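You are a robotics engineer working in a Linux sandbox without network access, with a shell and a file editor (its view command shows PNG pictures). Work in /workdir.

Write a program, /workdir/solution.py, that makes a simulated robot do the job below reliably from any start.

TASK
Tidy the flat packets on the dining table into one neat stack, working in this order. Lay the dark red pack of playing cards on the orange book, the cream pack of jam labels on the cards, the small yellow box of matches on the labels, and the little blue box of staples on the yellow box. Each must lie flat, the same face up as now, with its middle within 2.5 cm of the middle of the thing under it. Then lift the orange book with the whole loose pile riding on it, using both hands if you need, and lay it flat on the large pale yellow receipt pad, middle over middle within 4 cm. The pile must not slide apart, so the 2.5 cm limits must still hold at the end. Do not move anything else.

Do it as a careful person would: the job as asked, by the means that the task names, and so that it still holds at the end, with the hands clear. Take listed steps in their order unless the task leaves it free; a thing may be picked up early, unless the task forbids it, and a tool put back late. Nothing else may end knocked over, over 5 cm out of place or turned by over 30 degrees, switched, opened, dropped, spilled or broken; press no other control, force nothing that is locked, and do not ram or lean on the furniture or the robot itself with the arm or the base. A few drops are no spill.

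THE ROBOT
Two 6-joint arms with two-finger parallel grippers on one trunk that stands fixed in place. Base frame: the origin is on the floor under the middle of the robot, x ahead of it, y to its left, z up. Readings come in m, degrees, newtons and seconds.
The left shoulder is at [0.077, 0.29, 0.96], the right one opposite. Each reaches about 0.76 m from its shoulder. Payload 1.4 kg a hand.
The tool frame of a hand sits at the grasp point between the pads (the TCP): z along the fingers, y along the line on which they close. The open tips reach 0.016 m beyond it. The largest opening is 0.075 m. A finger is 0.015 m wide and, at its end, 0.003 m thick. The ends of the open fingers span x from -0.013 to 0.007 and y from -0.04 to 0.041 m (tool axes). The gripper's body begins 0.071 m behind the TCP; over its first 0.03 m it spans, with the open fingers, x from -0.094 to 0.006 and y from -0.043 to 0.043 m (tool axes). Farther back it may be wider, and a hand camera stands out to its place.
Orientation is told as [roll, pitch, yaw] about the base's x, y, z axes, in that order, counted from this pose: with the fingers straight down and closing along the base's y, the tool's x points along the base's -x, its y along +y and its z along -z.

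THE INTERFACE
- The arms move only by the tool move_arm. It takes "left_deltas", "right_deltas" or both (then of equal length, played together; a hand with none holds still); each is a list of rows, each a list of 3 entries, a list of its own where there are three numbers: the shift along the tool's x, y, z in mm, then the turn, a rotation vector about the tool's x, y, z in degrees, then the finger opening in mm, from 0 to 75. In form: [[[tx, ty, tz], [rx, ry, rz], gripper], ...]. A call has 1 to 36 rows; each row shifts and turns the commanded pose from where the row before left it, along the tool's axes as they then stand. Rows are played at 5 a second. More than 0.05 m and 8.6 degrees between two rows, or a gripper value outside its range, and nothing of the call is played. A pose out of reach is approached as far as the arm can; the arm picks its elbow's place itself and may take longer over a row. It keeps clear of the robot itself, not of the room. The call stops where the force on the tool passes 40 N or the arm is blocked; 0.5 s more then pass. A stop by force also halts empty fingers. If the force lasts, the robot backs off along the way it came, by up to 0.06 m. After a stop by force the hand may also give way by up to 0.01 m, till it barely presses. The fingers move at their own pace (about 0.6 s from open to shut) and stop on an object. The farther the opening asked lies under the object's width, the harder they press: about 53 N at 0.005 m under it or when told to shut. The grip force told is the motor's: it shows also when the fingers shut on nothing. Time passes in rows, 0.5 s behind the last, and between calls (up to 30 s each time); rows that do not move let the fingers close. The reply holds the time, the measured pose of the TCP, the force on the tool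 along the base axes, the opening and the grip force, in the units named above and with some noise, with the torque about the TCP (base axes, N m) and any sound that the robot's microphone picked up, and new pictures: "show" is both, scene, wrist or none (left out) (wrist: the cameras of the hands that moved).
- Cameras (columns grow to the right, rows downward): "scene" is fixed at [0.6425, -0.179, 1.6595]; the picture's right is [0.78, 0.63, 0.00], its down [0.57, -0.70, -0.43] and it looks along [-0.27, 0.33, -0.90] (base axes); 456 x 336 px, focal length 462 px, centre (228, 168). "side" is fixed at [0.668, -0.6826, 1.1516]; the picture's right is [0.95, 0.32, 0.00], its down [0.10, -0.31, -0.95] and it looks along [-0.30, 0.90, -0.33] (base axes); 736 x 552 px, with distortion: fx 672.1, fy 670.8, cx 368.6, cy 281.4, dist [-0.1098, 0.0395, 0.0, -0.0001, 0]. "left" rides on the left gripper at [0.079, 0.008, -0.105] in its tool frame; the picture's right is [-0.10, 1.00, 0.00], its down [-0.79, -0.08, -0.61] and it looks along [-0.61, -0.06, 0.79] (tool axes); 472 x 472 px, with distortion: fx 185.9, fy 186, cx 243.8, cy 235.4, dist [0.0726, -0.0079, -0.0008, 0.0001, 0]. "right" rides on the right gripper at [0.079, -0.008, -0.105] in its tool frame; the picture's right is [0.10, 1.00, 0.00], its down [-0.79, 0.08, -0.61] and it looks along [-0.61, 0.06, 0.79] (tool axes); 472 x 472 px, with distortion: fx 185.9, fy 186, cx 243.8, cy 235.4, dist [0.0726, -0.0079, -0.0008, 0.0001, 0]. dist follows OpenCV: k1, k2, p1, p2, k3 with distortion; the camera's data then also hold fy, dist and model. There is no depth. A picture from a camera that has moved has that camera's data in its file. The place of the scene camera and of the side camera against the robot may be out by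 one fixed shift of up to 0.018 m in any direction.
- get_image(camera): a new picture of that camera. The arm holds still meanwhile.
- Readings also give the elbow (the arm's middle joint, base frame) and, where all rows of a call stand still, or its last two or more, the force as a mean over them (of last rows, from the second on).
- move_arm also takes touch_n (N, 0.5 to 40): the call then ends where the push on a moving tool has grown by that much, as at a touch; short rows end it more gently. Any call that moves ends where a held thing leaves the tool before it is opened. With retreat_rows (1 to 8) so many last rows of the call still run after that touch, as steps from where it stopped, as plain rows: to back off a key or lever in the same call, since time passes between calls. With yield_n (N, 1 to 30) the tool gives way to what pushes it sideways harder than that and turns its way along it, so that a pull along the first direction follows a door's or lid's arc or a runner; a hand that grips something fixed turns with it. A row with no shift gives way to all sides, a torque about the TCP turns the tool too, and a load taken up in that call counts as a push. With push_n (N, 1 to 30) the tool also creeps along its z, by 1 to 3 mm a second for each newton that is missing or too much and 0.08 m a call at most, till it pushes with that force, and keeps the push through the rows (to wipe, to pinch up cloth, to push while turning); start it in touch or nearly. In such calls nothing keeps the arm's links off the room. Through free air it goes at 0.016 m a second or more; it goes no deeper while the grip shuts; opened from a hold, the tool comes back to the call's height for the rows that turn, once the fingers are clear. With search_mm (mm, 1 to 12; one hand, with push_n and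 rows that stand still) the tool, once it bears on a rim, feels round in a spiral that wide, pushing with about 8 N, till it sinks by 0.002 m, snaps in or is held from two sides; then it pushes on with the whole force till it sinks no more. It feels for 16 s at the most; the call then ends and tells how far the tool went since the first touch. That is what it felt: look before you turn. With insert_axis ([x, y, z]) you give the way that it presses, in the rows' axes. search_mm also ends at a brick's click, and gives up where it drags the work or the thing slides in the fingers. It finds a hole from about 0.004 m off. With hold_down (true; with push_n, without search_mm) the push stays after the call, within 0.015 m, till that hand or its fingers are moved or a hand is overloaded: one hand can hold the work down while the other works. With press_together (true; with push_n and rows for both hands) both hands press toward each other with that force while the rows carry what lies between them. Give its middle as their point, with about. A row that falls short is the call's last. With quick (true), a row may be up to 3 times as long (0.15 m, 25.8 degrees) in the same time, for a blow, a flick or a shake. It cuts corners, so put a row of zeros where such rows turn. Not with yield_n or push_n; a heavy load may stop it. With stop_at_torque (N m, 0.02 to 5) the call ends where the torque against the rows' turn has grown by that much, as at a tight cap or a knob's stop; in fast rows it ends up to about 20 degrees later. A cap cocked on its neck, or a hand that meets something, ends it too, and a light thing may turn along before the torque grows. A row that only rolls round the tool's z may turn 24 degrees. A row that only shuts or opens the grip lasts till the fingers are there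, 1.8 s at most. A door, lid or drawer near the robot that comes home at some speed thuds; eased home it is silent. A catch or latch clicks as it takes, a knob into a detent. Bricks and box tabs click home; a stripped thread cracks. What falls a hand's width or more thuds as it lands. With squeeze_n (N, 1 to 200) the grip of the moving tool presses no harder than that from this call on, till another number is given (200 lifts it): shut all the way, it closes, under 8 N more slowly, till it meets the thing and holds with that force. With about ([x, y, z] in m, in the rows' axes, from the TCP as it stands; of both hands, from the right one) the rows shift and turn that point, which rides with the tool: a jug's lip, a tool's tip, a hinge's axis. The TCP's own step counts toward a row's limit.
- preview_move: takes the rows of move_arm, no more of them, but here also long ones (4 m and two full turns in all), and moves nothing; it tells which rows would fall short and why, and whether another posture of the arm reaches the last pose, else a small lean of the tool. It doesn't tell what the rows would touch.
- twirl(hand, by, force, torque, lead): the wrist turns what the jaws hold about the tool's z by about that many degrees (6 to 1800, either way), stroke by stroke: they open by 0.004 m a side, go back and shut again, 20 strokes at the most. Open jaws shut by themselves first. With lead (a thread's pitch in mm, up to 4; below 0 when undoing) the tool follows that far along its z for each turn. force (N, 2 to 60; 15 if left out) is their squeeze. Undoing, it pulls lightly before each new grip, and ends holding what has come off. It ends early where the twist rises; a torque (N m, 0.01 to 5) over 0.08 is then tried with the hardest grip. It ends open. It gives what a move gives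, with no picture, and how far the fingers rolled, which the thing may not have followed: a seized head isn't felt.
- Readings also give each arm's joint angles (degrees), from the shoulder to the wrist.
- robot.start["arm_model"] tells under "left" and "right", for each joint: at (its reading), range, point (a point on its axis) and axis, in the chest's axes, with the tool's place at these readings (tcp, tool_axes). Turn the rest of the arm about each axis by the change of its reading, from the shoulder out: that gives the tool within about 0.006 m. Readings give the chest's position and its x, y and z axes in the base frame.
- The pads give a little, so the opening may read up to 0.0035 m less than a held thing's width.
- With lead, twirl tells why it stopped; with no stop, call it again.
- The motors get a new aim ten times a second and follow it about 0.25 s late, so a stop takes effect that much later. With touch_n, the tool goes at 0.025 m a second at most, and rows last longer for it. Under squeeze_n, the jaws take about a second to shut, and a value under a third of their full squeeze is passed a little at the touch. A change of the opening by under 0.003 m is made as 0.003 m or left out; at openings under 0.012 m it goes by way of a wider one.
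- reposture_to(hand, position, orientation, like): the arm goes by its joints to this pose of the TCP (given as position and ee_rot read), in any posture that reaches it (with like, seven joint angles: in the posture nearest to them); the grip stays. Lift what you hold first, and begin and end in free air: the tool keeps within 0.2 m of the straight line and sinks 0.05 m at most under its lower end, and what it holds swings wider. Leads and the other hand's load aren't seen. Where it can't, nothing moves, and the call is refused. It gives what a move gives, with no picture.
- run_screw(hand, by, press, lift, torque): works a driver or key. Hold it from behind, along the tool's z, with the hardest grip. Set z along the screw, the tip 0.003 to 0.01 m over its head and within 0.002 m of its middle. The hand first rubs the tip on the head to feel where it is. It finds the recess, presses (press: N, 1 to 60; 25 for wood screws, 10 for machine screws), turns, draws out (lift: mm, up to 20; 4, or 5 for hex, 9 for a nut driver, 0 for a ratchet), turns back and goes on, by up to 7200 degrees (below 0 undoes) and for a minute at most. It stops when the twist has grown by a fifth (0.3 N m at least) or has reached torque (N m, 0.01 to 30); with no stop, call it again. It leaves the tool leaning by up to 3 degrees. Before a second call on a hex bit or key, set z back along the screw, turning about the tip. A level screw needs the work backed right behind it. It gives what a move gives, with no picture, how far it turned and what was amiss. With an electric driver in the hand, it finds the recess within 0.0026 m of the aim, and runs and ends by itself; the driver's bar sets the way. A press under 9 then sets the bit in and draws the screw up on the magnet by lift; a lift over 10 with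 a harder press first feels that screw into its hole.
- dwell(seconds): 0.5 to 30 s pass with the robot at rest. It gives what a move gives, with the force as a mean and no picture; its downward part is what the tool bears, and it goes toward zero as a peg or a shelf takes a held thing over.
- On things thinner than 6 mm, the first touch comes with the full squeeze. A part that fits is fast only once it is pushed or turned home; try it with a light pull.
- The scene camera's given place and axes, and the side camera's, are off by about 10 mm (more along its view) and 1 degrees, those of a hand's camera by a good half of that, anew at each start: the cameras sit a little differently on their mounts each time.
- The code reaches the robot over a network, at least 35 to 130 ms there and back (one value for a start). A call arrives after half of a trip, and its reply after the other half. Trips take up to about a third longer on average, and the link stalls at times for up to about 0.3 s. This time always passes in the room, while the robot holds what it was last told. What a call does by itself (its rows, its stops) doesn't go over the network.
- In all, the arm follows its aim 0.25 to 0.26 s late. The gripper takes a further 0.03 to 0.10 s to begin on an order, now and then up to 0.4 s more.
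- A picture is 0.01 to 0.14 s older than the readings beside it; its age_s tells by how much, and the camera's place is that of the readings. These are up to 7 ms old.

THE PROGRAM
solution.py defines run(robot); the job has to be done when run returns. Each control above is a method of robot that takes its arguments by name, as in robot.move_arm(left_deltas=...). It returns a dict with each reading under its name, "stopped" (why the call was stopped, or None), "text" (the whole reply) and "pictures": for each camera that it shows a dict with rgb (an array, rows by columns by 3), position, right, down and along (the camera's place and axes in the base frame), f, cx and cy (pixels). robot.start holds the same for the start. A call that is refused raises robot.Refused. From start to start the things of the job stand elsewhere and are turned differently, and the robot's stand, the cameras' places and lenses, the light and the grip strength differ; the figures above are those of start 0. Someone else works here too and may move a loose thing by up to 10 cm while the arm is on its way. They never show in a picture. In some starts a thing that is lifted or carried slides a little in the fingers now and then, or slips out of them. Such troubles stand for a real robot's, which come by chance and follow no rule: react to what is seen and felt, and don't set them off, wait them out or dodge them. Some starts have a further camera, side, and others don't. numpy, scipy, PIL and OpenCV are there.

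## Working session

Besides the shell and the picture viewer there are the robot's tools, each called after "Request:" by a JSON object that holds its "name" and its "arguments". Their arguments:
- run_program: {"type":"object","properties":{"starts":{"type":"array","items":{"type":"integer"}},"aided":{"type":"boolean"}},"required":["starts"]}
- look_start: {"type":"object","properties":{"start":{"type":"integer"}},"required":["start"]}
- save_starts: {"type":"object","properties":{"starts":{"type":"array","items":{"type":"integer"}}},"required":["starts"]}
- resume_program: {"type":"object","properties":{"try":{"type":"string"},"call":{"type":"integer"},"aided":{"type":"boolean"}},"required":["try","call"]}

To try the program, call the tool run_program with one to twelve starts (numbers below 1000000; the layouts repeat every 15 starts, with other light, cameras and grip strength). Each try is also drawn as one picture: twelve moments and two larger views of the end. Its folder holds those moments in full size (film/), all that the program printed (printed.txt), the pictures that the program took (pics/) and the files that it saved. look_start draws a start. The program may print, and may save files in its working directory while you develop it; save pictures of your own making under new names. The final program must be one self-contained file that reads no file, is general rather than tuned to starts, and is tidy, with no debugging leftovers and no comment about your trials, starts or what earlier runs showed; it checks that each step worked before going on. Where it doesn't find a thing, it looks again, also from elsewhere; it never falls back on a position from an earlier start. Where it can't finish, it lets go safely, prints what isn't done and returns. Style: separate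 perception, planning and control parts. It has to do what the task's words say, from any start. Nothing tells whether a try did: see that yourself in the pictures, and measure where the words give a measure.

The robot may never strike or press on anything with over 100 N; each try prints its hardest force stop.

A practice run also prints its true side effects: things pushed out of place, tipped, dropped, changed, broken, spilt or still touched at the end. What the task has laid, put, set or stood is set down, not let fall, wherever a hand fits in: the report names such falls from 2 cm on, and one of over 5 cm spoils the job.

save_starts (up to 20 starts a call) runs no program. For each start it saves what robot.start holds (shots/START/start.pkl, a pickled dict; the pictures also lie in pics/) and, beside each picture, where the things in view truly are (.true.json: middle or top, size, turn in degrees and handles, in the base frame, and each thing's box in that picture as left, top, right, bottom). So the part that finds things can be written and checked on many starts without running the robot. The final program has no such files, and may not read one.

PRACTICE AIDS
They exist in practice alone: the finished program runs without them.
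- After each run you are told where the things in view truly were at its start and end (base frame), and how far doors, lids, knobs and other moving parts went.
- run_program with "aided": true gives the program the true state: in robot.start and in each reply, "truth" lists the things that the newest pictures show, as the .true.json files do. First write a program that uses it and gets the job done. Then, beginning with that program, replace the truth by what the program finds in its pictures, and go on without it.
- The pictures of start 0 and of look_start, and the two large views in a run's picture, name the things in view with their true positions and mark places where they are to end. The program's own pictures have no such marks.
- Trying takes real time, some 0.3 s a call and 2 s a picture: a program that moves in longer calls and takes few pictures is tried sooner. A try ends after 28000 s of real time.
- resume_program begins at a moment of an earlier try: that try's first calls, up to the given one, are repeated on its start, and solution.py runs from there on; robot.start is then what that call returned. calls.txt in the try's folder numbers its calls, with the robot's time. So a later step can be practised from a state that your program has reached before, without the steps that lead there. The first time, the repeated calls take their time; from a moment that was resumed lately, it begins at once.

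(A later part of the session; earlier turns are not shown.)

```bash
cd /workdir/dev; cat src/b_scene.py src/c_arm.py
```

```text
def rest_height(thing):
    """The height of a thing's middle before anything is moved."""
    under = LIES_ON.get(thing)
    return (rest_height(under) + under.half[2] if under else TABLE_Z) + thing.half[2]


def alike(thing, a, b):
    return flat_distance(a.p, b.p) < 0.35 * thing.size[1] and abs(wrap(a.yaw - b.yaw, math.pi)) < rad(12)


class Scene:
    """Where the things are believed to lie. Their heights follow from what they lie on."""

    def __init__(self):
        self.poses = {}
        self.last_seen = {}
        self.refuted = []
        self.table = None

    def top(self, thing):
        return self.poses[thing].p[2] + thing.half[2]

    def bottom(self, thing):
        return self.poses[thing].p[2] - thing.half[2]

    def corners(self, thing):
        return self.poses[thing].apply(CORNER_SIGNS * thing.half)

    def is_over(self, point, thing, margin=0.0):
        local = self.poses[thing].inverse().apply(point)
        return bool((abs(local[:2]) < thing.half[:2] + margin).all())

    def lies_on(self, thing, base, within):
        return (thing in self.poses and base in self.poses and abs(self.bottom(thing) - self.top(base)) < 0.004
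                and flat_distance(self.poses[thing].p, self.poses[base].p) < within)

    def riders(self, thing):
        """The packets that lie over a thing, the lowest first."""
        above = [t for t in PACKETS if t in self.poses and self.is_over(self.poses[t].p, thing, 0.01)
                 and self.poses[thing].inverse().apply(self.poses[t].p)[2] > thing.half[2]]
        return sorted(above, key=self.top)

    def move(self, thing, pose):
        """Put a thing elsewhere, with the packets that lie on it."""
        if thing in self.poses and thing in PILE:
            motion = pose * self.poses[thing].inverse()
            for rider in self.riders(thing):
                self.poses[rider] = motion * self.poses[rider]
        self.poses[thing] = pose

    def forget(self, thing):
        self.last_seen[thing] = self.poses.pop(thing).p

    def distances(self, points, without=(), above=0.0):
        """How far points are from the table and from the things, taken as columns; only tops over `above` count."""
        nearest = points[..., 2] - (TABLE_Z if TABLE_Z > above else 0.0)
        for thing, pose in self.poses.items():
            if thing not in without and self.top(thing) > above:
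                local = (points - pose.p) @ pose.R
                beyond = np.concatenate([abs(local[..., :2]), local[..., 2:]], -1) - thing.half
                apart = np.linalg.norm(np.maximum(beyond, 0), axis=-1) + np.minimum(beyond.max(-1), 0)
                nearest = np.minimum(nearest, apart)
        return nearest

    def finder(self, view, thing, height):
        covers = [self.corners(t) for t in self.poses
                  if t is not thing and self.poses[t].p[2] > height + thing.half[2]]
        return Finder(view, thing, view.bodies + covers)

    def is_free(self, thing, pose):
        """Whether a packet could lie there without sinking into a book."""
        return not any(self.is_over(pose.p, t, 0.5 * thing.half[1]) and self.top(t) > pose.p[2] + 0.008
                       for t in self.poses if thing in PACKETS and t not in PILE)

    def candidates(self, views, thing, middle, extent):
        """Places within `extent` of `middle` where the views agree on the thing, as (merit, pose)."""
        finders = [self.finder(view, thing, middle[2]) for view in views]
        found = [s for finder in finders for s in finder.search(np.array(middle), extent, 0.005, count=3)]
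        tried, ranked = [], []
        for guess in sorted(found, key=lambda s: -s.quality):
            pose = guess.pose
            if len(tried) == 5 or not self.is_free(thing, pose) or any(alike(thing, pose, p) for p in tried):
                continue
            tried.append(pose)
            pairs = [(f, f.refine(pose, 0.007, rad(2), 0.005)) for f in finders if f.share_seen(pose) > 0.35]
            if pairs:
                weights = np.array([s.seen ** 2 / f.metres_per_pixel(pose.p) for f, s in pairs]) + 1e-9
                qualities = np.array([s.quality for _, s in pairs])
                shares = weights * np.maximum(qualities, 0.01) ** 4
                centre = np.average([s.pose.p for _, s in pairs], 0, shares)
                merit = weights @ qualities / (weights.sum() + 0.1 * weights.max())
                merit -= 0.3 * sum(t is thing and alike(thing, pose, p) for t, p in self.refuted)
                yaw = wrap(pairs[shares.argmax()][1].pose.yaw, math.pi)
                ranked.append((float(merit), lying([*centre[:2], middle[2]], yaw)))
        return ranked

    def grounds(self, thing):
        """Where to search for a thing, as (middle, extent)."""
        height = rest_height(thing)
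        upper = next((t for t in LIES_ON if LIES_ON[t] is thing and t in self.poses), None)
        if upper and thing not in self.last_seen:
            return [([*self.poses[upper].p[:2], height], (0.1, 0.1))]
        if thing not in PACKETS:
            return [([0.58, 0.0, height], (0.16, 0.7 if thing is LAPTOP else 0.36))]
        grounds = [([0.44, 0.03, height], (0.17, 0.48))]
        if thing in self.last_seen:
            grounds += [([*pose.p[:2], self.top(t) + thing.half[2]], (t.half[0],) * 2) for t, pose in self.poses.items()
                        if t is not thing and flat_distance(pose.p, self.last_seen[thing]) < t.half[0] + 0.15]
        return grounds

    def locate(self, views, thing):
        """Find a thing where it was or, failing that, wherever it could lie. Returns whether it was found."""
        options, known = [], self.poses.get(thing)
        if known:
            self.last_seen[thing] = known.p
            options = [(merit + 0.2, pose) for merit, pose in self.candidates(views, thing, known.p, (0.02, 0.02))]
            if self.riders(thing) or thing not in PILE:
                options.append((SURE, known))
        if max([merit for merit, _ in options], default=0.0) < SURE + 0.1:
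            for middle, extent in self.grounds(thing):
                options += [(merit - 0.5 * flat_distance(pose.p, self.last_seen.get(thing, pose.p)), pose)
                            for merit, pose in self.candidates(views, thing, middle, extent)]
        merit, pose = max(options, key=lambda item: item[0], default=(0.0, None))
        if merit < PLAUSIBLE:
            self.poses.pop(thing, None)
        elif known and flat_distance(known.p, pose.p) < 0.012:
            self.move(thing, lying(pose.p, known.yaw + wrap(pose.yaw - known.yaw, math.pi)))
        else:
            self.poses[thing] = pose
        return thing in self.poses

    def track(self, view, thing, reach):
        """The thing as a view shows it, within `reach` of where it is believed to be and turned much the same."""
        known = self.poses[thing]
        finder = self.finder(view, thing, known.p[2])
        best = finder.refine(known, 0.006, rad(2), 0.004)
        if best.quality < SURE + 0.2:
            others = finder.search(known.p, (reach, reach), 0.008, known.yaw, rad(6), count=2)
            best = max([best] + others, key=lambda s: s.quality - 4 * flat_distance(s.pose.p, known.p))
        best.pose = lying(best.pose.p, known.yaw + wrap(best.pose.yaw - known.yaw, math.pi))
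        return best


# ======================================================================================
# Planning
# ======================================================================================

FULL_OPENING = 0.075
JOINT_STIFFNESS = np.array([75.0, 75.0, 80.0, 11.0, 11.0, 10.0])
WRIST_CENTRE = np.array([-0.0446, 0.0, -0.166])

# Balls (x, y, z, radius) in tool axes that fill a finger (y from its pad's face) and the rest of the hand.
FINGER_BALLS = np.array([[x, r, z, r] for z, r, ends in (
    (0.014, 0.0015, (0.005, -0.010)), (0.005, 0.0025, (0.004, -0.013)), (-0.004, 0.0035, (0.003, -0.017)),
    (-0.013, 0.0050, (0.002, -0.021)), (-0.025, 0.0075, (0.000, -0.026)), (-0.040, 0.0105, (-0.003, -0.036)),
    (-0.060, 0.0130, (-0.005, -0.040, -0.075))) for x in ends])
HAND_BALLS = np.array([[x, y, -0.086, 0.015] for x in (-0.080, -0.044, -0.008) for y in (-0.033, 0.0, 0.033)]
                      + [[-0.0446, 0.0, -0.125, 0.033], [*WRIST_CENTRE, 0.038], [0.079, 0.0, -0.105, 0.022]])


def proper(matrix):
    return Rotation.from_matrix(matrix).as_matrix()


def finger_balls(opening):
    """The balls of the finger on the tool's +y side, then those of the other."""
    return np.vstack([(FINGER_BALLS + [0, opening / 2, 0, 0]) * [1, side, 1, 1] for side in (1, -1)])


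class Chain:
    """Kinematics of one arm, for many postures at once. `low` and `high` keep the elbow and wrist bent."""

    def __init__(self, start, side):
        model = start["arm_model"][side]
        chest = Pose(np.array(start["chest position"]), proper(np.transpose(start["chest axes"])))
        limits = np.radians(model["range"])
        self.moving = limits[:, 1] > limits[:, 0]
        self.limits = limits[self.moving].T
        self.low, self.high = self.limits + np.radians([[1, 1, 16, 1, 6, 1], [-1, -1, -1, -1, -6, -1]])
        self.rest = np.radians(model["at"])[self.moving]
        self.points = chest.apply(model["point"])[self.moving]
        axes = np.array(model["axis"])[self.moving] @ chest.R.T
        self.axes = axes / np.linalg.norm(axes, axis=1, keepdims=True)
        self.tool = chest * Pose(np.array(model["tcp"]), proper(np.transpose(model["tool_axes"])))

    def corrected(self, offsets, shift):
        """The same arm with its joints' zeros and its base moved."""
        chain = copy.copy(self)
        chain.rest, chain.points, chain.tool = self.rest - offsets, self.points + shift, self.tool.shifted(shift)
        return chain

    def forward(self, angles):
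        """Tool positions and axes, and each joint's point and axis."""
        axes, origin = np.eye(3), np.zeros((len(angles), 3))
        points, directions = [], []
        for point, axis, angle in zip(self.points, self.axes, (angles - self.rest).T):
            points.append(origin + axes @ point)
            axes = axes @ turn(np.outer(angle, axis))
            directions.append(axes @ axis)
            origin = points[-1] - axes @ point
        return origin + axes @ self.tool.p, axes @ self.tool.R, np.stack(points, 1), np.stack(directions, 1)

    def pose(self, angles):
        position, axes, _, _ = self.forward(angles[None])
        return Pose(position[0], axes[0])

    def sag(self, angles, weight, centre):
        """How far each joint gives under a weight that hangs at `centre` (tool axes)."""
        position, axes, points, directions = self.forward(angles)
        levers = (position + axes @ centre)[:, None] - points
        return -weight * np.cross(directions, levers)[..., 2] / JOINT_STIFFNESS

    def solve(self, positions, axes, seed=None, low=None, high=None, rounds=30):
        """Joint angles for tool poses; where a limit is in the way, the position goes before the axes.

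        Returns the angles and by how much the positions and the axes are missed.
        """
        low, high = self.low if low is None else low, self.high if high is None else high
        angles = np.clip(np.broadcast_to(self.rest if seed is None else seed, (len(positions), 6)), low, high)
        for k in range(rounds + 1):
            position, now, points, directions = self.forward(angles)
            shift, swing = positions - position, turn_vector(axes @ now.swapaxes(1, 2))
            if k == rounds or max(abs(shift).max(), 0.1 * abs(swing).max()) < 2e-5:
                break
            scale = 0.2 if k < 0.6 * rounds else 0.03
            miss = np.hstack([shift, scale * swing])[..., None]
            slopes = np.dstack([np.cross(directions, position[:, None] - points), scale * directions])
            free = np.ones(angles.shape, bool)
            for _ in range(2):
                used = slopes * free[..., None]
                step = np.linalg.solve(used @ used.swapaxes(1, 2) + (0.03 * scale) ** 2 * np.eye(6), used @ miss)[..., 0]
                free &= ~((angles <= low) & (step < 0) | (angles >= high) & (step > 0))
            step /= np.maximum(1, abs(step).max(1, keepdims=True) / 0.4)
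            angles = np.clip(angles + step, low, high)
        return angles, np.linalg.norm(shift, axis=1), np.linalg.norm(swing, axis=1)

    def room(self, angles):
        """The least distance from a joint limit."""
        return np.minimum(angles - self.low, self.high - angles).min(1)

    def link_balls(self, angles):
        """Centres and radii of balls that fill the arm from the shoulder to the wrist."""
        points = self.forward(angles)[2]
        parts = np.linspace(0, 1, 5)[:, None]
        centres = np.hstack([points[:, a, None] * (1 - parts) + points[:, a + 1, None] * parts for a in (1, 2)])
        return centres, np.full(centres.shape[1], 0.040)


class Calibration:
    """An arm's true kinematics: joint offsets and a base shift, fitted to the tool poses that its camera saw."""

    DOUBTS = np.repeat([rad(0.8), rad(2.5), 0.02], 3)

    def __init__(self, nominal):
        self.nominal = self.chain = nominal
        self.errors = np.zeros(9)
        ahead = nominal.rest * [0, 1, 1, 1, 1, 0]  # the readings of position are best in front of the shoulder
        self.positions, self.axes = [(ahead, nominal.pose(ahead).p)], []

    def learn(self, angles, position=None, axes=None):
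        """Fit anew; what was seen last holds exactly near where it was seen, the rest only roughly."""
        for fixes, value in ((self.positions, position), (self.axes, axes)):
            if value is not None:
                fixes.append((angles, value))
        for _ in range(3):
            rows, values = [np.diag(1 / self.DOUBTS)], [-self.errors / self.DOUBTS]
            for fixes, rough in ((self.positions, 0.004), (self.axes, rad(0.5))):
                if fixes:
                    postures, seen = map(np.array, zip(*fixes))
                    slopes, misses = self.compare(postures, seen)
                    sigmas = np.hypot(rough, 0.7 * np.linalg.norm(misses, axis=1))
                    sigmas[-1] = rough * np.clip(abs(postures[-1] - angles).max() / rad(40), 0.05, 1.0)
                    rows += list(slopes / sigmas[:, None, None])
                    values += list(misses / sigmas[:, None])
            self.errors = self.errors + np.linalg.lstsq(np.vstack(rows), np.concatenate(values), rcond=None)[0]
            self.chain = self.nominal.corrected(self.errors[:6], self.errors[6:])

    def compare(self, postures, seen):
        """How seen positions or axes change with the errors, and by how much the chain misses them."""
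        position, axes, points, directions = self.chain.forward(postures)
        base = np.tile(np.eye(3), (len(postures), 1, 1))
        if seen.ndim == 2:
            return np.hstack([np.cross(directions, position[:, None] - points), base]).swapaxes(1, 2), seen - position
        return np.hstack([directions, 0 * base]).swapaxes(1, 2), turn_vector(seen @ axes.swapaxes(1, 2))
```

```bash
cd /workdir/dev; cat src/d_plan.py
```

```text
HOVER = 0.085
TIP_CORNER = np.array([0.007, 0.0, 0.016])
LEANS = np.radians([0, 10, 20, 25, 30, 35, 40])
PLAYS = np.array([0.0035, 0.0055, 0.0075, 0.0100])  # between a finger and the thing it passes
RELAY_COST = 1.5
BOOK_WEIGHT = 12.0
CARRY_CLEARANCE = 0.040  # between the book and the pad, which the left hand has to pass over
BOOK_BITES = {"left": (-0.056, 0.046, 0.0), "right": (-0.061, -0.046, 0.0)}  # the fingertips in the book's frame
BOOK_HEADINGS = {"left": np.radians(np.arange(-74, -49, 3)), "right": np.radians(np.arange(60, 76, 1.5))}


def leaning(heading, lean):
    """Tool axes with the fingers pointing down, tipped by `lean` toward `heading`."""
    return yawed(heading) @ turn([0, -lean, 0]) @ FINGERS_DOWN


def sideways(heading):
    """Tool axes with the fingers level, one above the other, and the camera on the robot's side of them."""
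    sign = math.copysign(1, heading)
    return np.column_stack([sign * bearing(heading + math.pi / 2), sign * UP, bearing(heading)])


def shortfall(value, comfortable, least):
    """A cost that is 0 from the comfortable value up, 4 at the least one and endless below that."""
    return np.where(value < least, np.inf, 4 * np.square(np.maximum(comfortable - value, 0) / (comfortable - least)))


def tip_height(thing):
    """How far the fingertips stay above the underside of a packet that they hold."""
    return 0.3 * thing.thickness if thing.thickness > 0.01 else 0.0005


def underside(thing):
    """Points round the underside of a thing."""
    rim = [[a, b, -1] for a in np.linspace(-1, 1, 4) for b in np.linspace(-1, 1, 3) if max(abs(a), abs(b)) == 1]
    return np.array(rim) * thing.half


@dataclass(frozen=True, eq=False)
class Grasp:
    """A way to hold a thing; `tool` is the tool's pose in the thing's frame."""
    side: str
    thing: Thing
    tool: Pose
    width: float


def packet_grasps(thing):
    for side, quarter, lean in itertools.product(SIDES, range(4), LEANS):
        width = thing.size[1 - quarter % 2]
        if width + 2 * PLAYS[2] < FULL_OPENING + 1e-6:
            axes = leaning(quarter * math.pi / 2, lean)
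            position = axes @ [0.0, 0.0, -0.012]
            position[2] = tip_height(thing) - thing.half[2] - axes[2] @ TIP_CORNER
            yield Grasp(side, thing, Pose(position, axes), width)


def book_grasps(side):
    for axes in map(sideways, BOOK_HEADINGS[side]):
        yield Grasp(side, BOOK, Pose(BOOK_BITES[side] - axes @ TIP_CORNER, axes), BOOK.thickness)


@dataclass
class BookPlan:
    """The right hand lifts the book by its overhang, the left one joins in, and both carry it to its place."""
    right: Grasp
    left: Grasp
    lifted: Pose
    above: Pose
    place: Pose


class Planner:
    """Chooses grasps, places and routes that the arms reach with room to spare."""

    def __init__(self, scene, arms):
        self.scene, self.arms = scene, arms

    def gaps(self, positions, axes, balls, without=(), above=0.0):
        centres = positions[:, None] + balls[:, :3] @ axes.swapaxes(1, 2)
        return self.scene.distances(centres, without, above) - balls[:, 3]

    def plays(self, grasp, positions, axes, floor):
        """For tool poses: the best play for each of the two fingers, and the margin that is left."""
        plays = PLAYS[grasp.width + 2 * PLAYS < FULL_OPENING + 1e-6]
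        gaps = np.array([self.gaps(positions, axes, finger_balls(grasp.width + 2 * play), [grasp.thing], floor + 0.002)
                         .reshape(len(positions), 2, -1).min(2) for play in plays])
        margins = np.minimum(gaps, plays[:, None, None])
        return plays[margins.argmax(0)], margins.max(0).min(1)

    def approach(self, grasp):
        """The tool's pose and the opening with which to go round a packet where it now lies."""
        goal = self.scene.poses[grasp.thing] * grasp.tool
        plays = self.plays(grasp, goal.p[None], goal.R[None], self.scene.bottom(grasp.thing))[0][0]
        return goal.shifted(goal.R[:, 1] * (plays[0] - plays[1]) / 2), grasp.width + plays.sum()

    def costs(self, grasp, places):
        """The cost of taking or leaving a packet at each of the places (x, y, z, yaw), all at one height."""
        chain, frames = self.arms[grasp.side], yawed(places[:, 3])
        positions, axes = places[:, :3] + frames @ grasp.tool.p, frames @ grasp.tool.R
        costs = shortfall(self.gaps(positions, axes, HAND_BALLS, [grasp.thing]).min(1), 0.02, 0.0)
        costs += shortfall(self.plays(grasp, positions, axes, places[0, 2] - grasp.thing.half[2])[1], 0.0075, -0.005)
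        costs += 0.3 * (1 - grasp.tool.R[2, 2] ** 2)
        angles = np.tile(chain.rest, (len(places), 1))
        for rise in (0.0, 0.03):
            if (left := np.isfinite(costs)).any():
                angles[left], miss, askew = chain.solve(positions[left] + rise * UP, axes[left], angles[left], rounds=16)
                room = np.where((miss < 0.001) & (askew < rad(0.5)), chain.room(angles[left]), 0.0)
                costs[left] += shortfall(room, rad(14), rad(1)) / 2
        return costs

    def cost_here(self, grasp):
        pose = self.scene.poses[grasp.thing]
        return float(self.costs(grasp, np.array([[*pose.p, pose.yaw]]))[0])

    def onto(self, grasp, base):
        """The cost of laying a packet on its base, squarely if possible, and its pose there."""
        if base is None:
            return 0.0, None
        under, turns = self.scene.poses[base], np.radians(np.arange(0, 360, 15))
        centre = [*under.p[:2], self.scene.top(base) + grasp.thing.half[2]]
        costs = self.costs(grasp, np.c_[np.tile(centre, (len(turns), 1)), under.yaw + turns]) + 2 * abs(np.sin(turns))
        return float(costs.min()), lying(centre, under.yaw + turns[costs.argmin()])

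    def relay_places(self, thing, base):
        """Free places on the table from which a packet can go on to its base, with their costs."""
        low, high = self.scene.table
        grid = np.meshgrid(np.arange(low[0], 0.6, 0.015), np.arange(low[1], high[1], 0.02),
                           TABLE_Z + thing.half[2], np.radians(np.arange(0, 180, 15)))
        places = np.stack(grid, -1).reshape(-1, 4)
        rims = places[:, None, :3] + underside(thing) @ yawed(places[:, 3]).swapaxes(1, 2)
        costs = shortfall(self.scene.distances(rims, [thing], TABLE_Z + 0.002).min(1), 0.03, 0.008)
        keep = np.isfinite(costs) & ((rims[..., :2] > low) & (rims[..., :2] < high)).all((1, 2))
        places, costs = places[keep], costs[keep]
        if base is not None and len(places):
            onward = sorted(((self.onto(g, base)[0], g) for g in packet_grasps(thing)), key=lambda item: item[0])
            costs += np.min([cost + self.costs(grasp, places) for cost, grasp in onward[:6]], 0)
        best = np.argsort(costs)[:400]
        return places[best], costs[best] + RELAY_COST

    def aside(self, grasp, relays, start):
        """The cost of the best relay place for this grasp, and the packet's pose there."""
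        places, costs = relays
        if not len(places):
            return np.inf, None
        costs = costs + self.costs(grasp, places) + np.linalg.norm(places[:, :2] - start[:2], axis=1)
        best = places[costs.argmin()]
        return float(costs.min()), lying(best[:3], best[3])

    def choose_grasp(self, thing, base):
        """The best grasp for bringing a packet to its base, by way of the table if need be; no base clears it away."""
        usable = sorted(((self.cost_here(g), g) for g in packet_grasps(thing)), key=lambda item: item[0])
        usable = [(cost, grasp) for cost, grasp in usable if np.isfinite(cost)]
        if not usable:
            raise Setback(f"no hand can take the {thing.name} where it lies")
        totals = np.array([cost + self.onto(grasp, base)[0] if base else np.inf for cost, grasp in usable])
        if totals.min() > usable[0][0] + RELAY_COST:
            relays = self.relay_places(thing, base)
            for k, (cost, grasp) in enumerate(usable):
                if cost + RELAY_COST < totals.min():
                    totals[k] = min(totals[k], cost + self.aside(grasp, relays, self.scene.poses[thing].p)[0])
        if not np.isfinite(totals.min()):
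            raise Setback(f"there is nowhere to bring the {thing.name}")
        return usable[totals.argmin()][1]

    def choose_place(self, grasp, base, start):
        """Where to lay a held packet: its pose, and its base or None for the table."""
        cost, pose = self.onto(grasp, base) if base else (np.inf, None)
        if cost > RELAY_COST:
            relay_cost, relay_pose = self.aside(grasp, self.relay_places(grasp.thing, base), start)
            if relay_cost < cost:
                return relay_pose, None
        if not np.isfinite(cost):
            raise Setback(f"there is nowhere to lay the {grasp.thing.name}")
        return pose, base

    def book_room(self, grasp, poses, weight):
        """The least distance of the commanded joints from their limits while a hand holds the book at the poses."""
        chain, tools = self.arms[grasp.side], [pose * grasp.tool for pose in poses]
        angles, miss, _ = chain.solve(np.array([tool.p for tool in tools]), np.array([tool.R for tool in tools]),
                                      np.radians([0, 65, 95, -75, 30, 90]), chain.low - rad(20), chain.high + rad(20))
        return float((chain.room(angles - chain.sag(angles, weight, grasp.tool.inverse().p)) - 10 * miss).min())

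    def book_place(self, grasps, yaw):
        """The book's pose on the pad, as near its middle as leaves the lower fingers free to draw out."""
        offsets = np.stack(np.meshgrid(np.arange(-0.024, 0.001, 0.002), np.arange(-0.012, 0.013, 0.002), [0.0]), -1)
        offsets, level = offsets.reshape(-1, 3), yawed(yaw)
        centres = np.array([*self.scene.poses[PAD].p[:2], self.scene.top(PAD) + BOOK.half[2]]) + offsets
        costs = np.linalg.norm(offsets, axis=1)
        for grasp in grasps:
            tools = centres + level @ grasp.tool.p, np.tile(level @ grasp.tool.R, (len(centres), 1, 1))
            for wanted, without in ((0.009, [t for t in THINGS if t is not PAD]), (0.003, PILE)):
                costs += 3 * np.maximum(wanted - self.gaps(*tools, finger_balls(grasp.width), without).min(1), 0)
        return Pose(centres[costs.argmin()], level), float(costs.min())

    def book_plan(self):
        start, height = self.scene.poses[BOOK], self.scene.top(PAD) + CARRY_CLEARANCE + BOOK.half[2]
        lifted = Pose(np.array([start.p[0] + 0.02, start.p[1], height]), start.R)
        room, right = max(((self.book_room(grasp, [start, lifted], BOOK_WEIGHT), grasp) for grasp in book_grasps("right")),
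                          key=lambda item: item[0])
        options = []
        for left, yaw in itertools.product(book_grasps("left"), np.radians([0, 4, 8, 12])):
            place, cost = self.book_place([right, left], yaw)
            above = place.shifted(CARRY_CLEARANCE * UP)
            path = [lifted.toward(above, part) for part in np.linspace(0, 1, 5)] + [place]
            least = min(self.book_room(grasp, path, BOOK_WEIGHT / 2) for grasp in (left, right))
            options.append((min(least, rad(8)) - 3 * cost, least, BookPlan(right, left, lifted, above, place)))
        _, least, plan = max(options, key=lambda item: item[0])
        say("book plan", "rooms", math.degrees(room), math.degrees(least), "headings", [math.degrees(math.atan2(g.tool.R[1, 2], g.tool.R[0, 2])) for g in (plan.right, plan.left)], "yaw", math.degrees(plan.place.yaw), "offset", plan.place.p - self.scene.poses[PAD].p)
        if min(room, least) < rad(-12):
            raise Setback("the hands cannot carry the book from where it lies")
        return plan

    def route(self, side, angles, goal, opening, held=None):
        """Three legs of postures to a goal: up, across on the lowest clear level, and down."""
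        chain = self.arms[side]
        start, balls = chain.pose(angles), np.vstack([finger_balls(opening), HAND_BALLS])
        if held:
            rim = held.tool.inverse().apply(underside(held.thing))
            balls = np.vstack([balls, np.c_[rim, np.zeros(len(rim))]])
        end = chain.solve(goal.p[None], goal.R[None])[0][0]
        best = (-np.inf, None)
        for rise in np.arange(0.0, 0.2, 0.015):
            level = min(start.p[2], goal.p[2]) + rise
            tops = np.array([[*pose.p[:2], max(level, pose.p[2])] for pose in (start, goal)])
            corners = [angles, *chain.solve(tops, np.array([start.R, goal.R]), np.array([angles, end]))[0], end]
            legs = [np.linspace(a, b, 2 + int(abs(b - a).max() / rad(3))) for a, b in zip(corners, corners[1:])]
            links, radii = chain.link_balls(legs[1])
            gap = min(self.gaps(*chain.forward(legs[1])[:2], balls).min(), (self.scene.distances(links) - radii).min())
            best = max(best, (gap - 0.02 * rise, legs), key=lambda item: item[0])
            if gap > 0.025:
                break
        return [leg[1:] for leg in best[1] if abs(leg[-1] - leg[0]).max() > rad(0.3)]
```

```bash
cd /workdir/dev; cat src/e_hand.py
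```

```text
# ======================================================================================
# Control
# ======================================================================================

FEEL_STEP = 0.0025
ROWS_A_CALL = 36


def play(commands, **options):
    """One call of the robot: each hand's commanded pose runs through its list of poses, one a row."""
    robot, deltas = next(iter(commands)).robot, {}
    for hand, poses in commands.items():
        steps = [a.inverse() * b for a, b in zip([hand.command, *poses], poses)]
        deltas[hand.side + "_deltas"] = [[(1000 * step.p).tolist(), np.degrees(turn_vector(step.R)).tolist(),
                                          1000 * hand.grip] for step in steps]
    try:
        reply = robot.move_arm(**deltas, **options)
    except robot.Refused as refusal:
        raise Setback(f"a move was refused: {refusal}") from None
    short = "out of reach" in reply["text"]
    for hand, poses in commands.items():
        hand.read(reply)
        hand.command = hand.reading if short or reply["stopped"] else poses[-1]
    if reply["stopped"]:
        raise Setback(f"a move was {reply['stopped']}")
    return not short


def send(commands, step):
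    """Lead each hand's commanded pose through its poses, at most `step` a row. Returns whether they got there."""
    rows = {hand: [hand.command] for hand in commands}
    for goals in zip(*commands.values()):
        legs = [(poses, poses[-1], goal) for poses, goal in zip(rows.values(), goals)]
        count = max(math.ceil(max(np.linalg.norm(b.p - a.p) / step, a.angle_to(b) / rad(7), 1)) for _, a, b in legs)
        for poses, a, b in legs:
            poses += [a.toward(b, (k + 1) / count) for k in range(count)]
    return all(play({hand: poses[first:first + ROWS_A_CALL] for hand, poses in rows.items()})
               for first in range(1, len(next(iter(rows.values()))), ROWS_A_CALL))


class Hand:
    """One arm with its gripper and camera. `reading` and `command` are the robot's poses; all others are true ones."""

    def __init__(self, robot, side):
        self.robot, self.side = robot, side
        self.nominal = Chain(robot.start, side)
        self.calibration = Calibration(self.nominal)
        self.read(robot.start)
        self.command, self.grip = self.reading, FULL_OPENING
        self.view = View(robot.start["pictures"][side])
        self.mount = calibrate_mount(self.view, self.reading.inverse() * self.view.camera, self.opening)[0]
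        self.orient(())

    def read(self, reply):
        axes = Rotation.from_euler("xyz", reply[self.side + "_ee_rot"], degrees=True).as_matrix()
        self.reply, self.opening = reply, reply[self.side + "_opening"]
        self.reading = Pose(np.array(reply[self.side + "_position"]), axes @ FINGERS_DOWN)
        self.angles = self.solved(self.reading, np.radians(reply[self.side + "_joint angles"])[self.nominal.moving])

    def solved(self, reading, seed):
        low, high = self.nominal.limits
        return self.nominal.solve(reading.p[None], reading.R[None], seed, low - rad(5), high + rad(5))[0][0]

    @property
    def chain(self):
        return self.calibration.chain

    @property
    def pose(self):
        return self.chain.pose(self.angles)

    @property
    def lead(self):
        """By how much the commanded joint angles are ahead of the measured ones."""
        return self.solved(self.command, self.angles) - self.angles

    def place_view(self, held=()):
        self.view.camera = self.pose * self.mount
        self.view.bodies = gripper_bodies(self.pose, self.opening) + list(held)

    def orient(self, held):
        """Learn how the hand is truly turned from its newest picture, and give that picture its camera's true pose."""
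        self.place_view(held)
        camera_axes, doubt = squared_up(self.view, self.view.usable_without(self.view.bodies, 6))
        seen = Pose(self.pose.p, camera_axes @ self.mount.R.T)
        if doubt < rad(0.5) and seen.angle_to(self.reading) < rad(12):
            self.calibration.learn(self.angles, axes=seen.R)
        self.place_view()

    def correct(self, by):
        """Learn that the hand is truly so much further on than was believed."""
        self.calibration.learn(self.angles, position=self.pose.p + by)
        self.view.camera, self.view.bodies = self.view.camera.shifted(by), [body + by for body in self.view.bodies]

    def look(self, held=()):
        play({self: [self.command]}, show="wrist")
        self.view = View(self.reply["pictures"][self.side])
        self.orient(held)
        return self.view

    def follow(self, postures):
        """Move through postures without feedback; the hand must not bear much weight."""
        if np.linalg.norm(self.command.p - self.reading.p) > 0.02 or self.command.angle_to(self.reading) > rad(3):
            self.command = self.reading
        return send({self: [self.nominal.pose(angles) for angles in postures]}, 0.03)

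    def nudge(self, goal):
        """Shift the command by what the measured pose lacks of a near goal; small errors of turn are let be."""
        pose, chain, lead = self.pose, self.chain, self.lead
        axes = turn(shrunk(turn_vector(goal.R @ pose.R.T), rad(0.6))) @ pose.R
        angles = chain.solve(goal.p[None], axes[None], self.angles, chain.low - lead, chain.high - lead)[0][0]
        send({self: [self.nominal.pose(angles + lead)]}, 0.008)

    def settle(self, goal, within=0.002, tries=4, stride=0.06):
        """Nudge the hand to a goal, along the straight line to it."""
        start = self.pose
        count = math.ceil(np.linalg.norm(goal.p - start.p) / stride)
        for k in range(1, count):
            self.nudge(start.toward(goal, k / count))
        for _ in range(tries):
            if np.linalg.norm(goal.p - self.pose.p) < within and goal.angle_to(self.pose) < rad(1.5):
                break
            self.nudge(goal)

    def feel(self, goal, way, early, late):
        """Creep along `way` toward `goal` until something stops the hand, at most `late` beyond it.

        Returns whether it was stopped. A stop more than `early` before the goal is a setback.
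        """
        stalls = []
        for _ in range(40):
            gone = (self.pose.p - goal.p) @ way
            if gone >= late - 0.4 * FEEL_STEP:
                break
            before, step = self.command, FEEL_STEP * (1.6 if gone < -early - 0.004 else 1.0)
            aside = goal.p + gone * way - self.pose.p
            self.nudge(Pose(self.pose.p + shrunk(aside, 0.0004) + step * way, goal.R))
            stalled = (self.pose.p - goal.p) @ way - gone < 0.3 * step
            stalls = stalls + [before] if stalled else []
            if len(stalls) >= (2 if gone > -early else 4):
                send({self: stalls[:1]}, 0.008)
                if gone <= -early:
                    raise Setback(f"the {self.side} hand met something {-1000 * gone:.0f} mm early")
                return True
        return False

    def set_grip(self, opening, squeeze=None):
        self.grip = float(np.clip(opening, 0.0, FULL_OPENING))
        play({self: [self.command]}, **({} if squeeze is None else {"squeeze_n": squeeze}))
        for _ in range(4):
            before = self.opening
            play({self: [self.command]})
            if abs(self.opening - before) < 0.0005:
                break

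    def holds(self, width, within=0.006):
        return self.grip == 0.0 and abs(self.opening - width) < within


class Hold:
    """One hand's hold on the book. `tool` is its pose on the book, `handle` its pose on the carrier's aim."""

    def __init__(self, hand, tool, aim):
        self.hand, self.chain, self.lead = hand, hand.chain, hand.lead
        self.tool, self.handle = tool, aim.inverse() * hand.pose
        self.load = (0.0, np.zeros(3))

    def commands(self, aims, load):
        """Commands that bring the book to the aims while the hand's load changes evenly to the given one."""
        chain, angles, commands = self.chain, self.hand.angles[None], []
        for k, aim in enumerate(aims):
            goal, part = aim * self.handle, (k + 1) / len(aims)
            for _ in range(2):
                lead = self.lead - (1 - part) * chain.sag(angles, *self.load) - part * chain.sag(angles, *load)
                angles = chain.solve(goal.p[None], goal.R[None], angles, chain.low - lead, chain.high - lead)[0]
            commands.append(self.hand.nominal.pose((angles + lead)[0]))
        self.load = load
        return commands


class Carrier:
    """Carries the book with one hand or both; their commands lead by what the soft joints give under its weight."""

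    def __init__(self, pose):
        self.aim, self.holds = pose, []

    @property
    def pose(self):
        """The book's pose as the hands' readings tell it."""
        poses = [hold.hand.pose * hold.tool.inverse() for hold in self.holds]
        return poses[0].toward(poses[-1], 0.5)

    def join(self, hand, tool):
        """Let a hand that has closed on the book take up its share of the weight."""
        self.holds.append(Hold(hand, tool, self.aim))
        self.lead_to(self.aim, 10)

    def saw(self, pose):
        for hold in self.holds:
            hold.tool = pose.inverse() * hold.hand.pose

    def lead_to(self, aim, rows=1):
        count = math.ceil(max(np.linalg.norm(aim.p - self.aim.p) / 0.006, aim.angle_to(self.aim) / rad(1), rows))
        aims = [self.aim.toward(aim, (k + 1) / count) for k in range(count)]
        self.aim, commands = aim, {}
        for hold in self.holds:
            centre = hold.tool.inverse().apply([0.0, hold.tool.p[1] if len(self.holds) > 1 else 0.0, 0.0])
            commands[hold.hand] = hold.commands(aims, (BOOK_WEIGHT / len(self.holds), centre))
        if not send(commands, 0.012):
            raise Setback("the arms fall short with the book")
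        if not any(hold.hand.holds(BOOK.thickness, 0.0025) for hold in self.holds):
            raise Setback("the book has slipped in the fingers")

    def bring(self, goal, within=0.005, tries=1, stride=0.04):
        """Carry the book to a goal; after each stride the aim makes up for what the book lacks."""
        start = self.pose
        count = math.ceil(np.linalg.norm(goal.p - start.p) / stride)
        for target in [start.toward(goal, k / count) for k in range(1, count)] + [goal] * tries:
            pose = self.pose
            if np.linalg.norm(goal.p - pose.p) < within and goal.angle_to(pose) < rad(2):
                break
            swing = shrunk(turn_vector(target.R @ pose.R.T), rad(0.3))
            self.lead_to(Pose(self.aim.p + target.p - pose.p, turn(0.7 * swing) @ self.aim.R))
            say("   carry", self.pose.p, np.degrees(turn_vector(self.pose.R)), "aim", self.aim.p, np.degrees(turn_vector(self.aim.R)), [(h.hand.opening, np.degrees(h.hand.angles).round().tolist()) for h in self.holds])

    def put_down(self):
        """Slacken the commands until the hands no longer sink: then the book rests on what is under it."""
        for _ in range(6):
            before = {hold.hand: hold.hand.reading for hold in self.holds}
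            send({hand: [reading] for hand, reading in before.items()}, 0.003)
            if all(np.linalg.norm(hand.reading.p - reading.p) < 0.0015 for hand, reading in before.items()):
                break
```

```bash
cd /workdir/dev; cat src/f_job.py
```

```text
PACKET_SQUEEZE, FULL_SQUEEZE = 15.0, 200.0
WELL_PLACED, STILL_PLACED, ON_THE_PAD = 0.012, 0.022, 0.037
MOST_SETBACKS, MOST_STEPS = 2, 50

# Where the hands look from, as (x, y, z, lean in degrees): a first round, and another for what that one missed.
LOOKOUTS = ({"left": [(0.38, 0.30, 0.97, 5), (0.38, 0.10, 0.97, 5), (0.42, 0.12, 1.02, 35)],
             "right": [(0.38, -0.02, 0.97, 5), (0.40, -0.22, 0.97, 5), (0.40, -0.15, 1.02, 35)]},
            {"left": [(0.46, 0.38, 0.99, 15), (0.48, 0.20, 1.00, 15), (0.46, 0.04, 1.00, 20)],
             "right": [(0.48, -0.10, 1.00, 15), (0.46, -0.34, 0.99, 15), (0.34, -0.12, 0.97, 20)]})


def parking(side):
    sign = 1 if side == "left" else -1
    return Pose(np.array([0.27, sign * 0.47, 0.98]), leaning(sign * rad(20), rad(10)))


class Job:
    """Does one step at a time, each chosen from what is believed about the scene."""

    def __init__(self, robot):
        self.hands = {side: Hand(robot, side) for side in SIDES}
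        self.scene = Scene()
        self.held = self.base = None
        self.ways_out = {}
        self.unsure = True

    @property
    def planner(self):
        return Planner(self.scene, {side: hand.chain for side, hand in self.hands.items()})

    # ---- moving about ----

    def travel(self, hand, goal):
        for _ in range(3):
            legs = self.planner.route(hand.side, hand.angles, goal, hand.opening, self.held)
            if not legs or all(map(hand.follow, legs)) and flat_distance(hand.pose.p, hand.chain.pose(legs[-1][-1]).p) < 0.02:
                return
        raise Setback(f"the {hand.side} hand does not get where it is sent")

    def park(self, hand):
        if flat_distance(hand.pose.p, parking(hand.side).p) > 0.03:
            self.travel(hand, parking(hand.side))

    def take_turn(self, side):
        """The hand that is to work next, with the other one out of its way."""
        self.park(self.hands[SIDES[1 - SIDES.index(side)]])
        return self.hands[side]

    def withdraw(self):
        """Bring hands that are among the things back into free air."""
        while self.ways_out:
            hand, goals = self.ways_out.popitem()
            for goal in goals:
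                hand.settle(goal, 0.006, 2)

    # ---- looking ----

    def survey(self):
        """Find all things, looking from further places for any that the first round misses."""
        views, missing = [], THINGS
        for lookouts in LOOKOUTS:
            for side in SIDES:
                hand = self.take_turn(side)
                hand.set_grip(FULL_OPENING)
                for *position, lean in lookouts[side]:
                    self.travel(hand, Pose(np.array(position), leaning(0.0, rad(lean))))
                    views.append(hand.look())
            missing = [thing for thing in missing if not self.scene.locate(views, thing)]
            needed = [thing for thing in missing if thing in PILE or thing is PAD]
            if not needed:
                break
        else:
            raise Setback("cannot find the " + ", the ".join(thing.name for thing in needed))
        if self.scene.table is None:
            corners = np.vstack([self.scene.corners(thing) for thing in self.scene.poses])[:, :2]
            self.scene.table = corners.min(0), corners.max(0)
        self.unsure = False
        believe(self.scene)

    def sight(self, hand, thing, reach=0.022):
        """A thing in the hand's newest picture, near where it is believed to be."""
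        known, sighting = self.scene.poses[thing], self.scene.track(hand.view, thing, reach)
        note("sight", hand, thing, sighting)
        if sighting.quality < RECOGNISED or abs(wrap(sighting.pose.yaw - known.yaw)) > rad(8):
            self.scene.refuted.append((thing, known))
            raise Setback(f"the {thing.name} is not where it was")
        return sighting.pose

    def gauge(self, hand, thing):
        """Learn where the hand truly is from where its camera sees a thing."""
        known, seen = self.scene.poses[thing], self.sight(hand, thing)
        say("  gauge", 1000 * (known.p - seen.p))
        hand.correct(known.p - seen.p)
        self.scene.poses[thing] = lying(known.p, seen.yaw)

    def measure(self, hand, thing):
        """Learn where a thing lies from where the hand's camera sees it."""
        seen = self.sight(hand, thing)
        self.scene.poses[thing] = lying([*seen.p[:2], self.scene.poses[thing].p[2]], seen.yaw)

    def glance(self, hand, things):
        """Measure those of the things that the hand's newest picture shows clearly."""
        scene = self.scene
        for thing in things:
            known = scene.poses.get(thing)
            if known and scene.finder(hand.view, thing, known.p[2]).share_seen(known) > 0.6:
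                sighting = scene.track(hand.view, thing, 0.015)
                note("glance", hand, thing, sighting)
                if sighting.quality > SURE:
                    scene.poses[thing] = lying([*sighting.pose.p[:2], known.p[2]], sighting.pose.yaw)

    def look_holding(self, hand):
        """Take a picture, and see how the packet sits between the fingers."""
        grasp = self.held
        view = hand.look([(hand.pose * grasp.tool.inverse()).apply(CORNER_SIGNS * grasp.thing.half)])
        if not hand.holds(grasp.width):
            raise Setback(f"the {grasp.thing.name} has left the fingers")
        finder, expected = Finder(view, grasp.thing, view.bodies), hand.pose * grasp.tool.inverse()
        sighting = finder.refine(expected, 0.003, rad(2), 0.002, rad(2))
        if sighting.quality < SURE:
            sighting = max(sighting, finder.refine(expected, 0.008, rad(2), 0.005, rad(8)), key=lambda s: s.quality)
        note("held", hand, grasp.thing, sighting)
        say("  in hand", 1000 * (sighting.pose.p - expected.p), math.degrees(sighting.pose.angle_to(expected)), hand.opening)
        if sighting.quality > PLAUSIBLE:
            self.held = replace(grasp, tool=sighting.pose.inverse() * hand.pose)
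        hand.place_view([(hand.pose * self.held.tool.inverse()).apply(CORNER_SIGNS * grasp.thing.half)])

    # ---- the packets ----

    def pick(self, thing, base):
        scene, grasp = self.scene, self.planner.choose_grasp(thing, base)
        hand = self.take_turn(grasp.side)
        say("pick", thing.name, grasp.side, "lean", np.degrees(np.arccos(-grasp.tool.R[2, 2])).round(), "width", grasp.width)
        goal, opening = self.planner.approach(grasp)
        hand.set_grip(opening)
        self.travel(hand, goal.shifted(HOVER * UP))
        overlap = thing.thickness - tip_height(thing)
        for height in (overlap + 0.014, overlap + 0.008):
            hand.look()
            self.gauge(hand, thing)
            self.glance(hand, [t for t in PACKETS if t is not thing and t not in scene.riders(BOOK)])
            goal, opening = self.planner.approach(grasp)
            if abs(opening - hand.grip) > 0.001:
                hand.set_grip(opening)
            if flat_distance(hand.pose.p, goal.p) > 0.008:
                hand.settle(Pose(np.array([*goal.p[:2], hand.pose.p[2]]), goal.R), 0.005, 1)
            self.ways_out[hand] = [goal.shifted(HOVER * UP)]
            hand.settle(goal.shifted(height * UP))
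        hand.feel(goal, -UP, overlap - 0.004, 0.003 if tip_height(thing) < 0.002 else 0.0)
        hand.set_grip(0.0, PACKET_SQUEEZE)
        if not hand.holds(grasp.width):
            hand.set_grip(opening)
            scene.refuted.append((thing, scene.poses[thing]))
            raise Setback(f"the fingers did not close on the {thing.name}")
        tool = scene.poses[thing].inverse() * hand.pose
        self.held = replace(grasp, tool=Pose(tool.p - grasp.tool.R[:, 1] * (tool.p @ grasp.tool.R[:, 1]), grasp.tool.R))
        scene.forget(thing)
        self.withdraw()
        self.look_holding(hand)

    def lay(self, base):
        """Lay the held packet on its base if that can be reached, else on a free part of the table."""
        scene, hand, thing = self.scene, self.hands[self.held.side], self.held.thing
        place, base = self.planner.choose_place(self.held, base, hand.pose.p)
        say("lay", thing.name, "on", base and base.name, place.p, math.degrees(place.yaw))
        hover = 0.055 if base else HOVER
        self.travel(hand, (place * self.held.tool).shifted(hover * UP))
        self.look_holding(hand)
        if base:
            self.gauge(hand, base)
        self.ways_out[hand] = [(place * self.held.tool).shifted(max(hover, 0.065) * UP)]
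        hand.settle((place * self.held.tool).shifted(0.015 * UP))
        self.look_holding(hand)
        tips = self.held.tool.apply(TIP_CORNER)[2] + thing.half[2]
        hand.feel(place * self.held.tool, -UP, 0.008, min(0.003, tips - 0.001))
        grasp, self.held = self.held, None
        scene.poses[thing] = lying([*(hand.pose * grasp.tool.inverse()).p[:2], place.p[2]], place.yaw)
        hand.set_grip(grasp.width + 2 * PLAYS[1])
        self.withdraw()
        hand.look()
        self.measure(hand, thing)

    def next_packet(self):
        """The packet to move next and its base, which is None if it only has to get out of the way."""
        scene = self.scene
        for base, thing in zip(PILE, PACKETS):
            if not scene.lies_on(thing, base, STILL_PLACED if scene.riders(thing) else WELL_PLACED):
                place = scene.poses[base]
                in_the_way = scene.riders(thing) + [t for t in scene.riders(base) if t is not thing
                                                    and flat_distance(scene.poses[t].p, place.p) < 0.11]
                return (max(in_the_way, key=scene.top), None) if in_the_way else (thing, base)
        return None

    # ---- the book ----

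    def overlook(self):
        """Look down on the book and the pad together."""
        hand = self.take_turn("left")
        hand.set_grip(FULL_OPENING)
        self.travel(hand, Pose(np.array([0.45, self.scene.poses[PAD].p[1] - 0.09, 1.03]), leaning(0.0, rad(35))))
        hand.look()
        return hand

    def watch_book(self, carrier, hand):
        """See from a hand's camera how the lifted book lies."""
        scene = self.scene
        scene.move(BOOK, carrier.pose)
        view = hand.look([scene.corners(thing) for thing in PILE])
        others = [body for other in self.hands.values() if other is not hand for body in gripper_bodies(other.pose, other.opening)]
        scene.move(BOOK, carrier.pose)
        finder = Finder(view, BOOK, view.bodies)
        sighting = max((finder.refine(carrier.pose, doubt, 5 * doubt, doubt, 6 * doubt) for doubt in (0.003, 0.008)),
                       key=lambda s: s.quality)
        note("watch", hand, BOOK, sighting)
        say("  watch", 1000 * (sighting.pose.p - carrier.pose.p), np.degrees(turn_vector(sighting.pose.R)), "believed", np.degrees(turn_vector(carrier.pose.R)))
        if sighting.quality > PLAUSIBLE:
            carrier.saw(sighting.pose)

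    def close_on_book(self, hand):
        hand.set_grip(0.0, FULL_SQUEEZE)
        if not hand.holds(BOOK.thickness, 0.003):
            hand.set_grip(BOOK.thickness + 0.016)
            raise Setback(f"the {hand.side} hand did not close on the book")

    def take_book(self, grasp):
        """Put the right hand's fingers round the overhang until the lower one meets the book underneath, and close."""
        scene, hand = self.scene, self.hands["right"]
        hand.set_grip(BOOK.thickness + 0.016)
        for height, move in ((0.05, self.travel), (0.002, Hand.settle)):
            goal = (scene.poses[BOOK] * grasp.tool).shifted(0.001 * UP)
            way = goal.R[:, 2]
            goal = Pose(goal.p, turn(rad(2) * goal.R[:, 0]) @ goal.R)
            move(hand, goal.shifted(height * UP - 0.045 * way))
            self.ways_out[hand] = [goal.shifted(0.002 * UP - 0.045 * way), goal.shifted(0.07 * UP - 0.045 * way)]
            hand.look()
            self.gauge(hand, BOOK)
        hand.settle(goal.shifted(-0.036 * way))
        hand.feel(goal, way, 0.010, 0.003)
        self.close_on_book(hand)
        return hand, Pose(scene.poses[BOOK].inverse().apply(hand.pose.p) * [1, 1, 0], grasp.tool.R)

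    def join_in(self, carrier, grasp):
        """Close the left hand on the lifted book's other edge."""
        hand = self.hands["left"]
        for away in (0.040, 0.0):
            self.watch_book(carrier, hand)
            hand.settle(carrier.pose * grasp.tool.shifted([0.0, away, 0.0]), 0.003, 3, 0.025)
        self.close_on_book(hand)
        carrier.join(hand, carrier.pose.inverse() * hand.pose)

    def let_go_of_book(self, carrier):
        carrier.put_down()
        self.scene.move(BOOK, carrier.pose)
        for hold in reversed(carrier.holds):
            hand = hold.hand
            hand.set_grip(max(hand.opening, BOOK.thickness) + 0.007)
            way = hand.pose.R[:, 2] * [1, 1, 0]
            hand.settle(hand.pose.shifted(-0.05 * way), 0.006, 1, 0.01)
            self.ways_out[hand] = [hand.pose.shifted(0.06 * UP - 0.01 * way)]

    def move_book(self):
        scene, left = self.scene, self.overlook()
        self.gauge(left, BOOK)
        self.measure(left, PAD)
        self.glance(left, [CREAM_BOOK, *PACKETS])
        believe(scene)
        if self.next_packet():
            return
        plan, calibrations = self.planner.book_plan(), {hand: copy.deepcopy(hand.calibration) for hand in self.hands.values()}
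        waiting = plan.lifted * plan.left.tool.shifted([0.0, 0.055, 0.0])
        left.set_grip(BOOK.thickness + 0.022)
        self.travel(left, waiting)
        left.look()
        self.gauge(left, BOOK)
        self.ways_out[left] = [waiting, waiting.shifted(0.03 * UP)]
        carrier, first_hold = Carrier(scene.poses[BOOK]), self.take_book(plan.right)
        try:
            carrier.join(*first_hold)
            carrier.bring(scene.poses[BOOK].shifted(0.015 * UP), tries=2)
            for goal in (carrier.pose.toward(plan.lifted, 0.5), plan.lifted):
                self.watch_book(carrier, left)
                carrier.bring(Pose(goal.p, plan.lifted.R), tries=3)
            self.join_in(carrier, plan.left)
            for goal, tries in ((plan.lifted.toward(plan.above, 0.5), 1), (plan.above, 2), (plan.place.shifted(0.012 * UP), 3)):
                for hand in self.hands.values():
                    self.watch_book(carrier, hand)
                carrier.bring(goal, 0.003, tries)
            for hand in self.hands.values():
                self.watch_book(carrier, hand)
            carrier.lead_to(carrier.aim.shifted(plan.place.p - carrier.pose.p), 5)
        finally:
            self.let_go_of_book(carrier)
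        self.withdraw()
        for hand, calibration in calibrations.items():
            hand.calibration = calibration
        scene.move(BOOK, lying([*scene.poses[BOOK].p[:2], plan.place.p[2]], scene.poses[BOOK].yaw))
        self.overlook()
        self.measure(left, BOOK)
        self.glance(left, PACKETS)
        believe(scene)

    # ---- the order of work ----

    def step(self):
        """Do the next thing that is needed. Returns whether there was one."""
        if self.held and not self.hands[self.held.side].holds(self.held.width):
            self.scene.last_seen[self.held.thing] = self.hands[self.held.side].pose.p
            self.held, self.unsure = None, True
        self.withdraw()
        if self.held:
            self.lay(None if self.unsure else self.base)
        elif self.unsure:
            self.survey()
        elif move := self.next_packet():
            self.base = move[1]
            self.pick(*move)
        elif not self.scene.lies_on(BOOK, PAD, ON_THE_PAD):
            self.move_book()
        else:
            return False
        return True

    def carry_out(self):
        setbacks = 0
        for _ in range(MOST_STEPS):
            try:
                if not self.step():
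                    break
            except Setback as setback:
                print(f"Setback: {setback}.")
                say(f"Setback: {setback}.")
                setbacks, self.unsure = setbacks + 1, True
                if setbacks > MOST_SETBACKS:
                    break
        self.withdraw()
        for hand in self.hands.values():
            self.park(hand)


def run(robot):
    Job(robot).carry_out()
```

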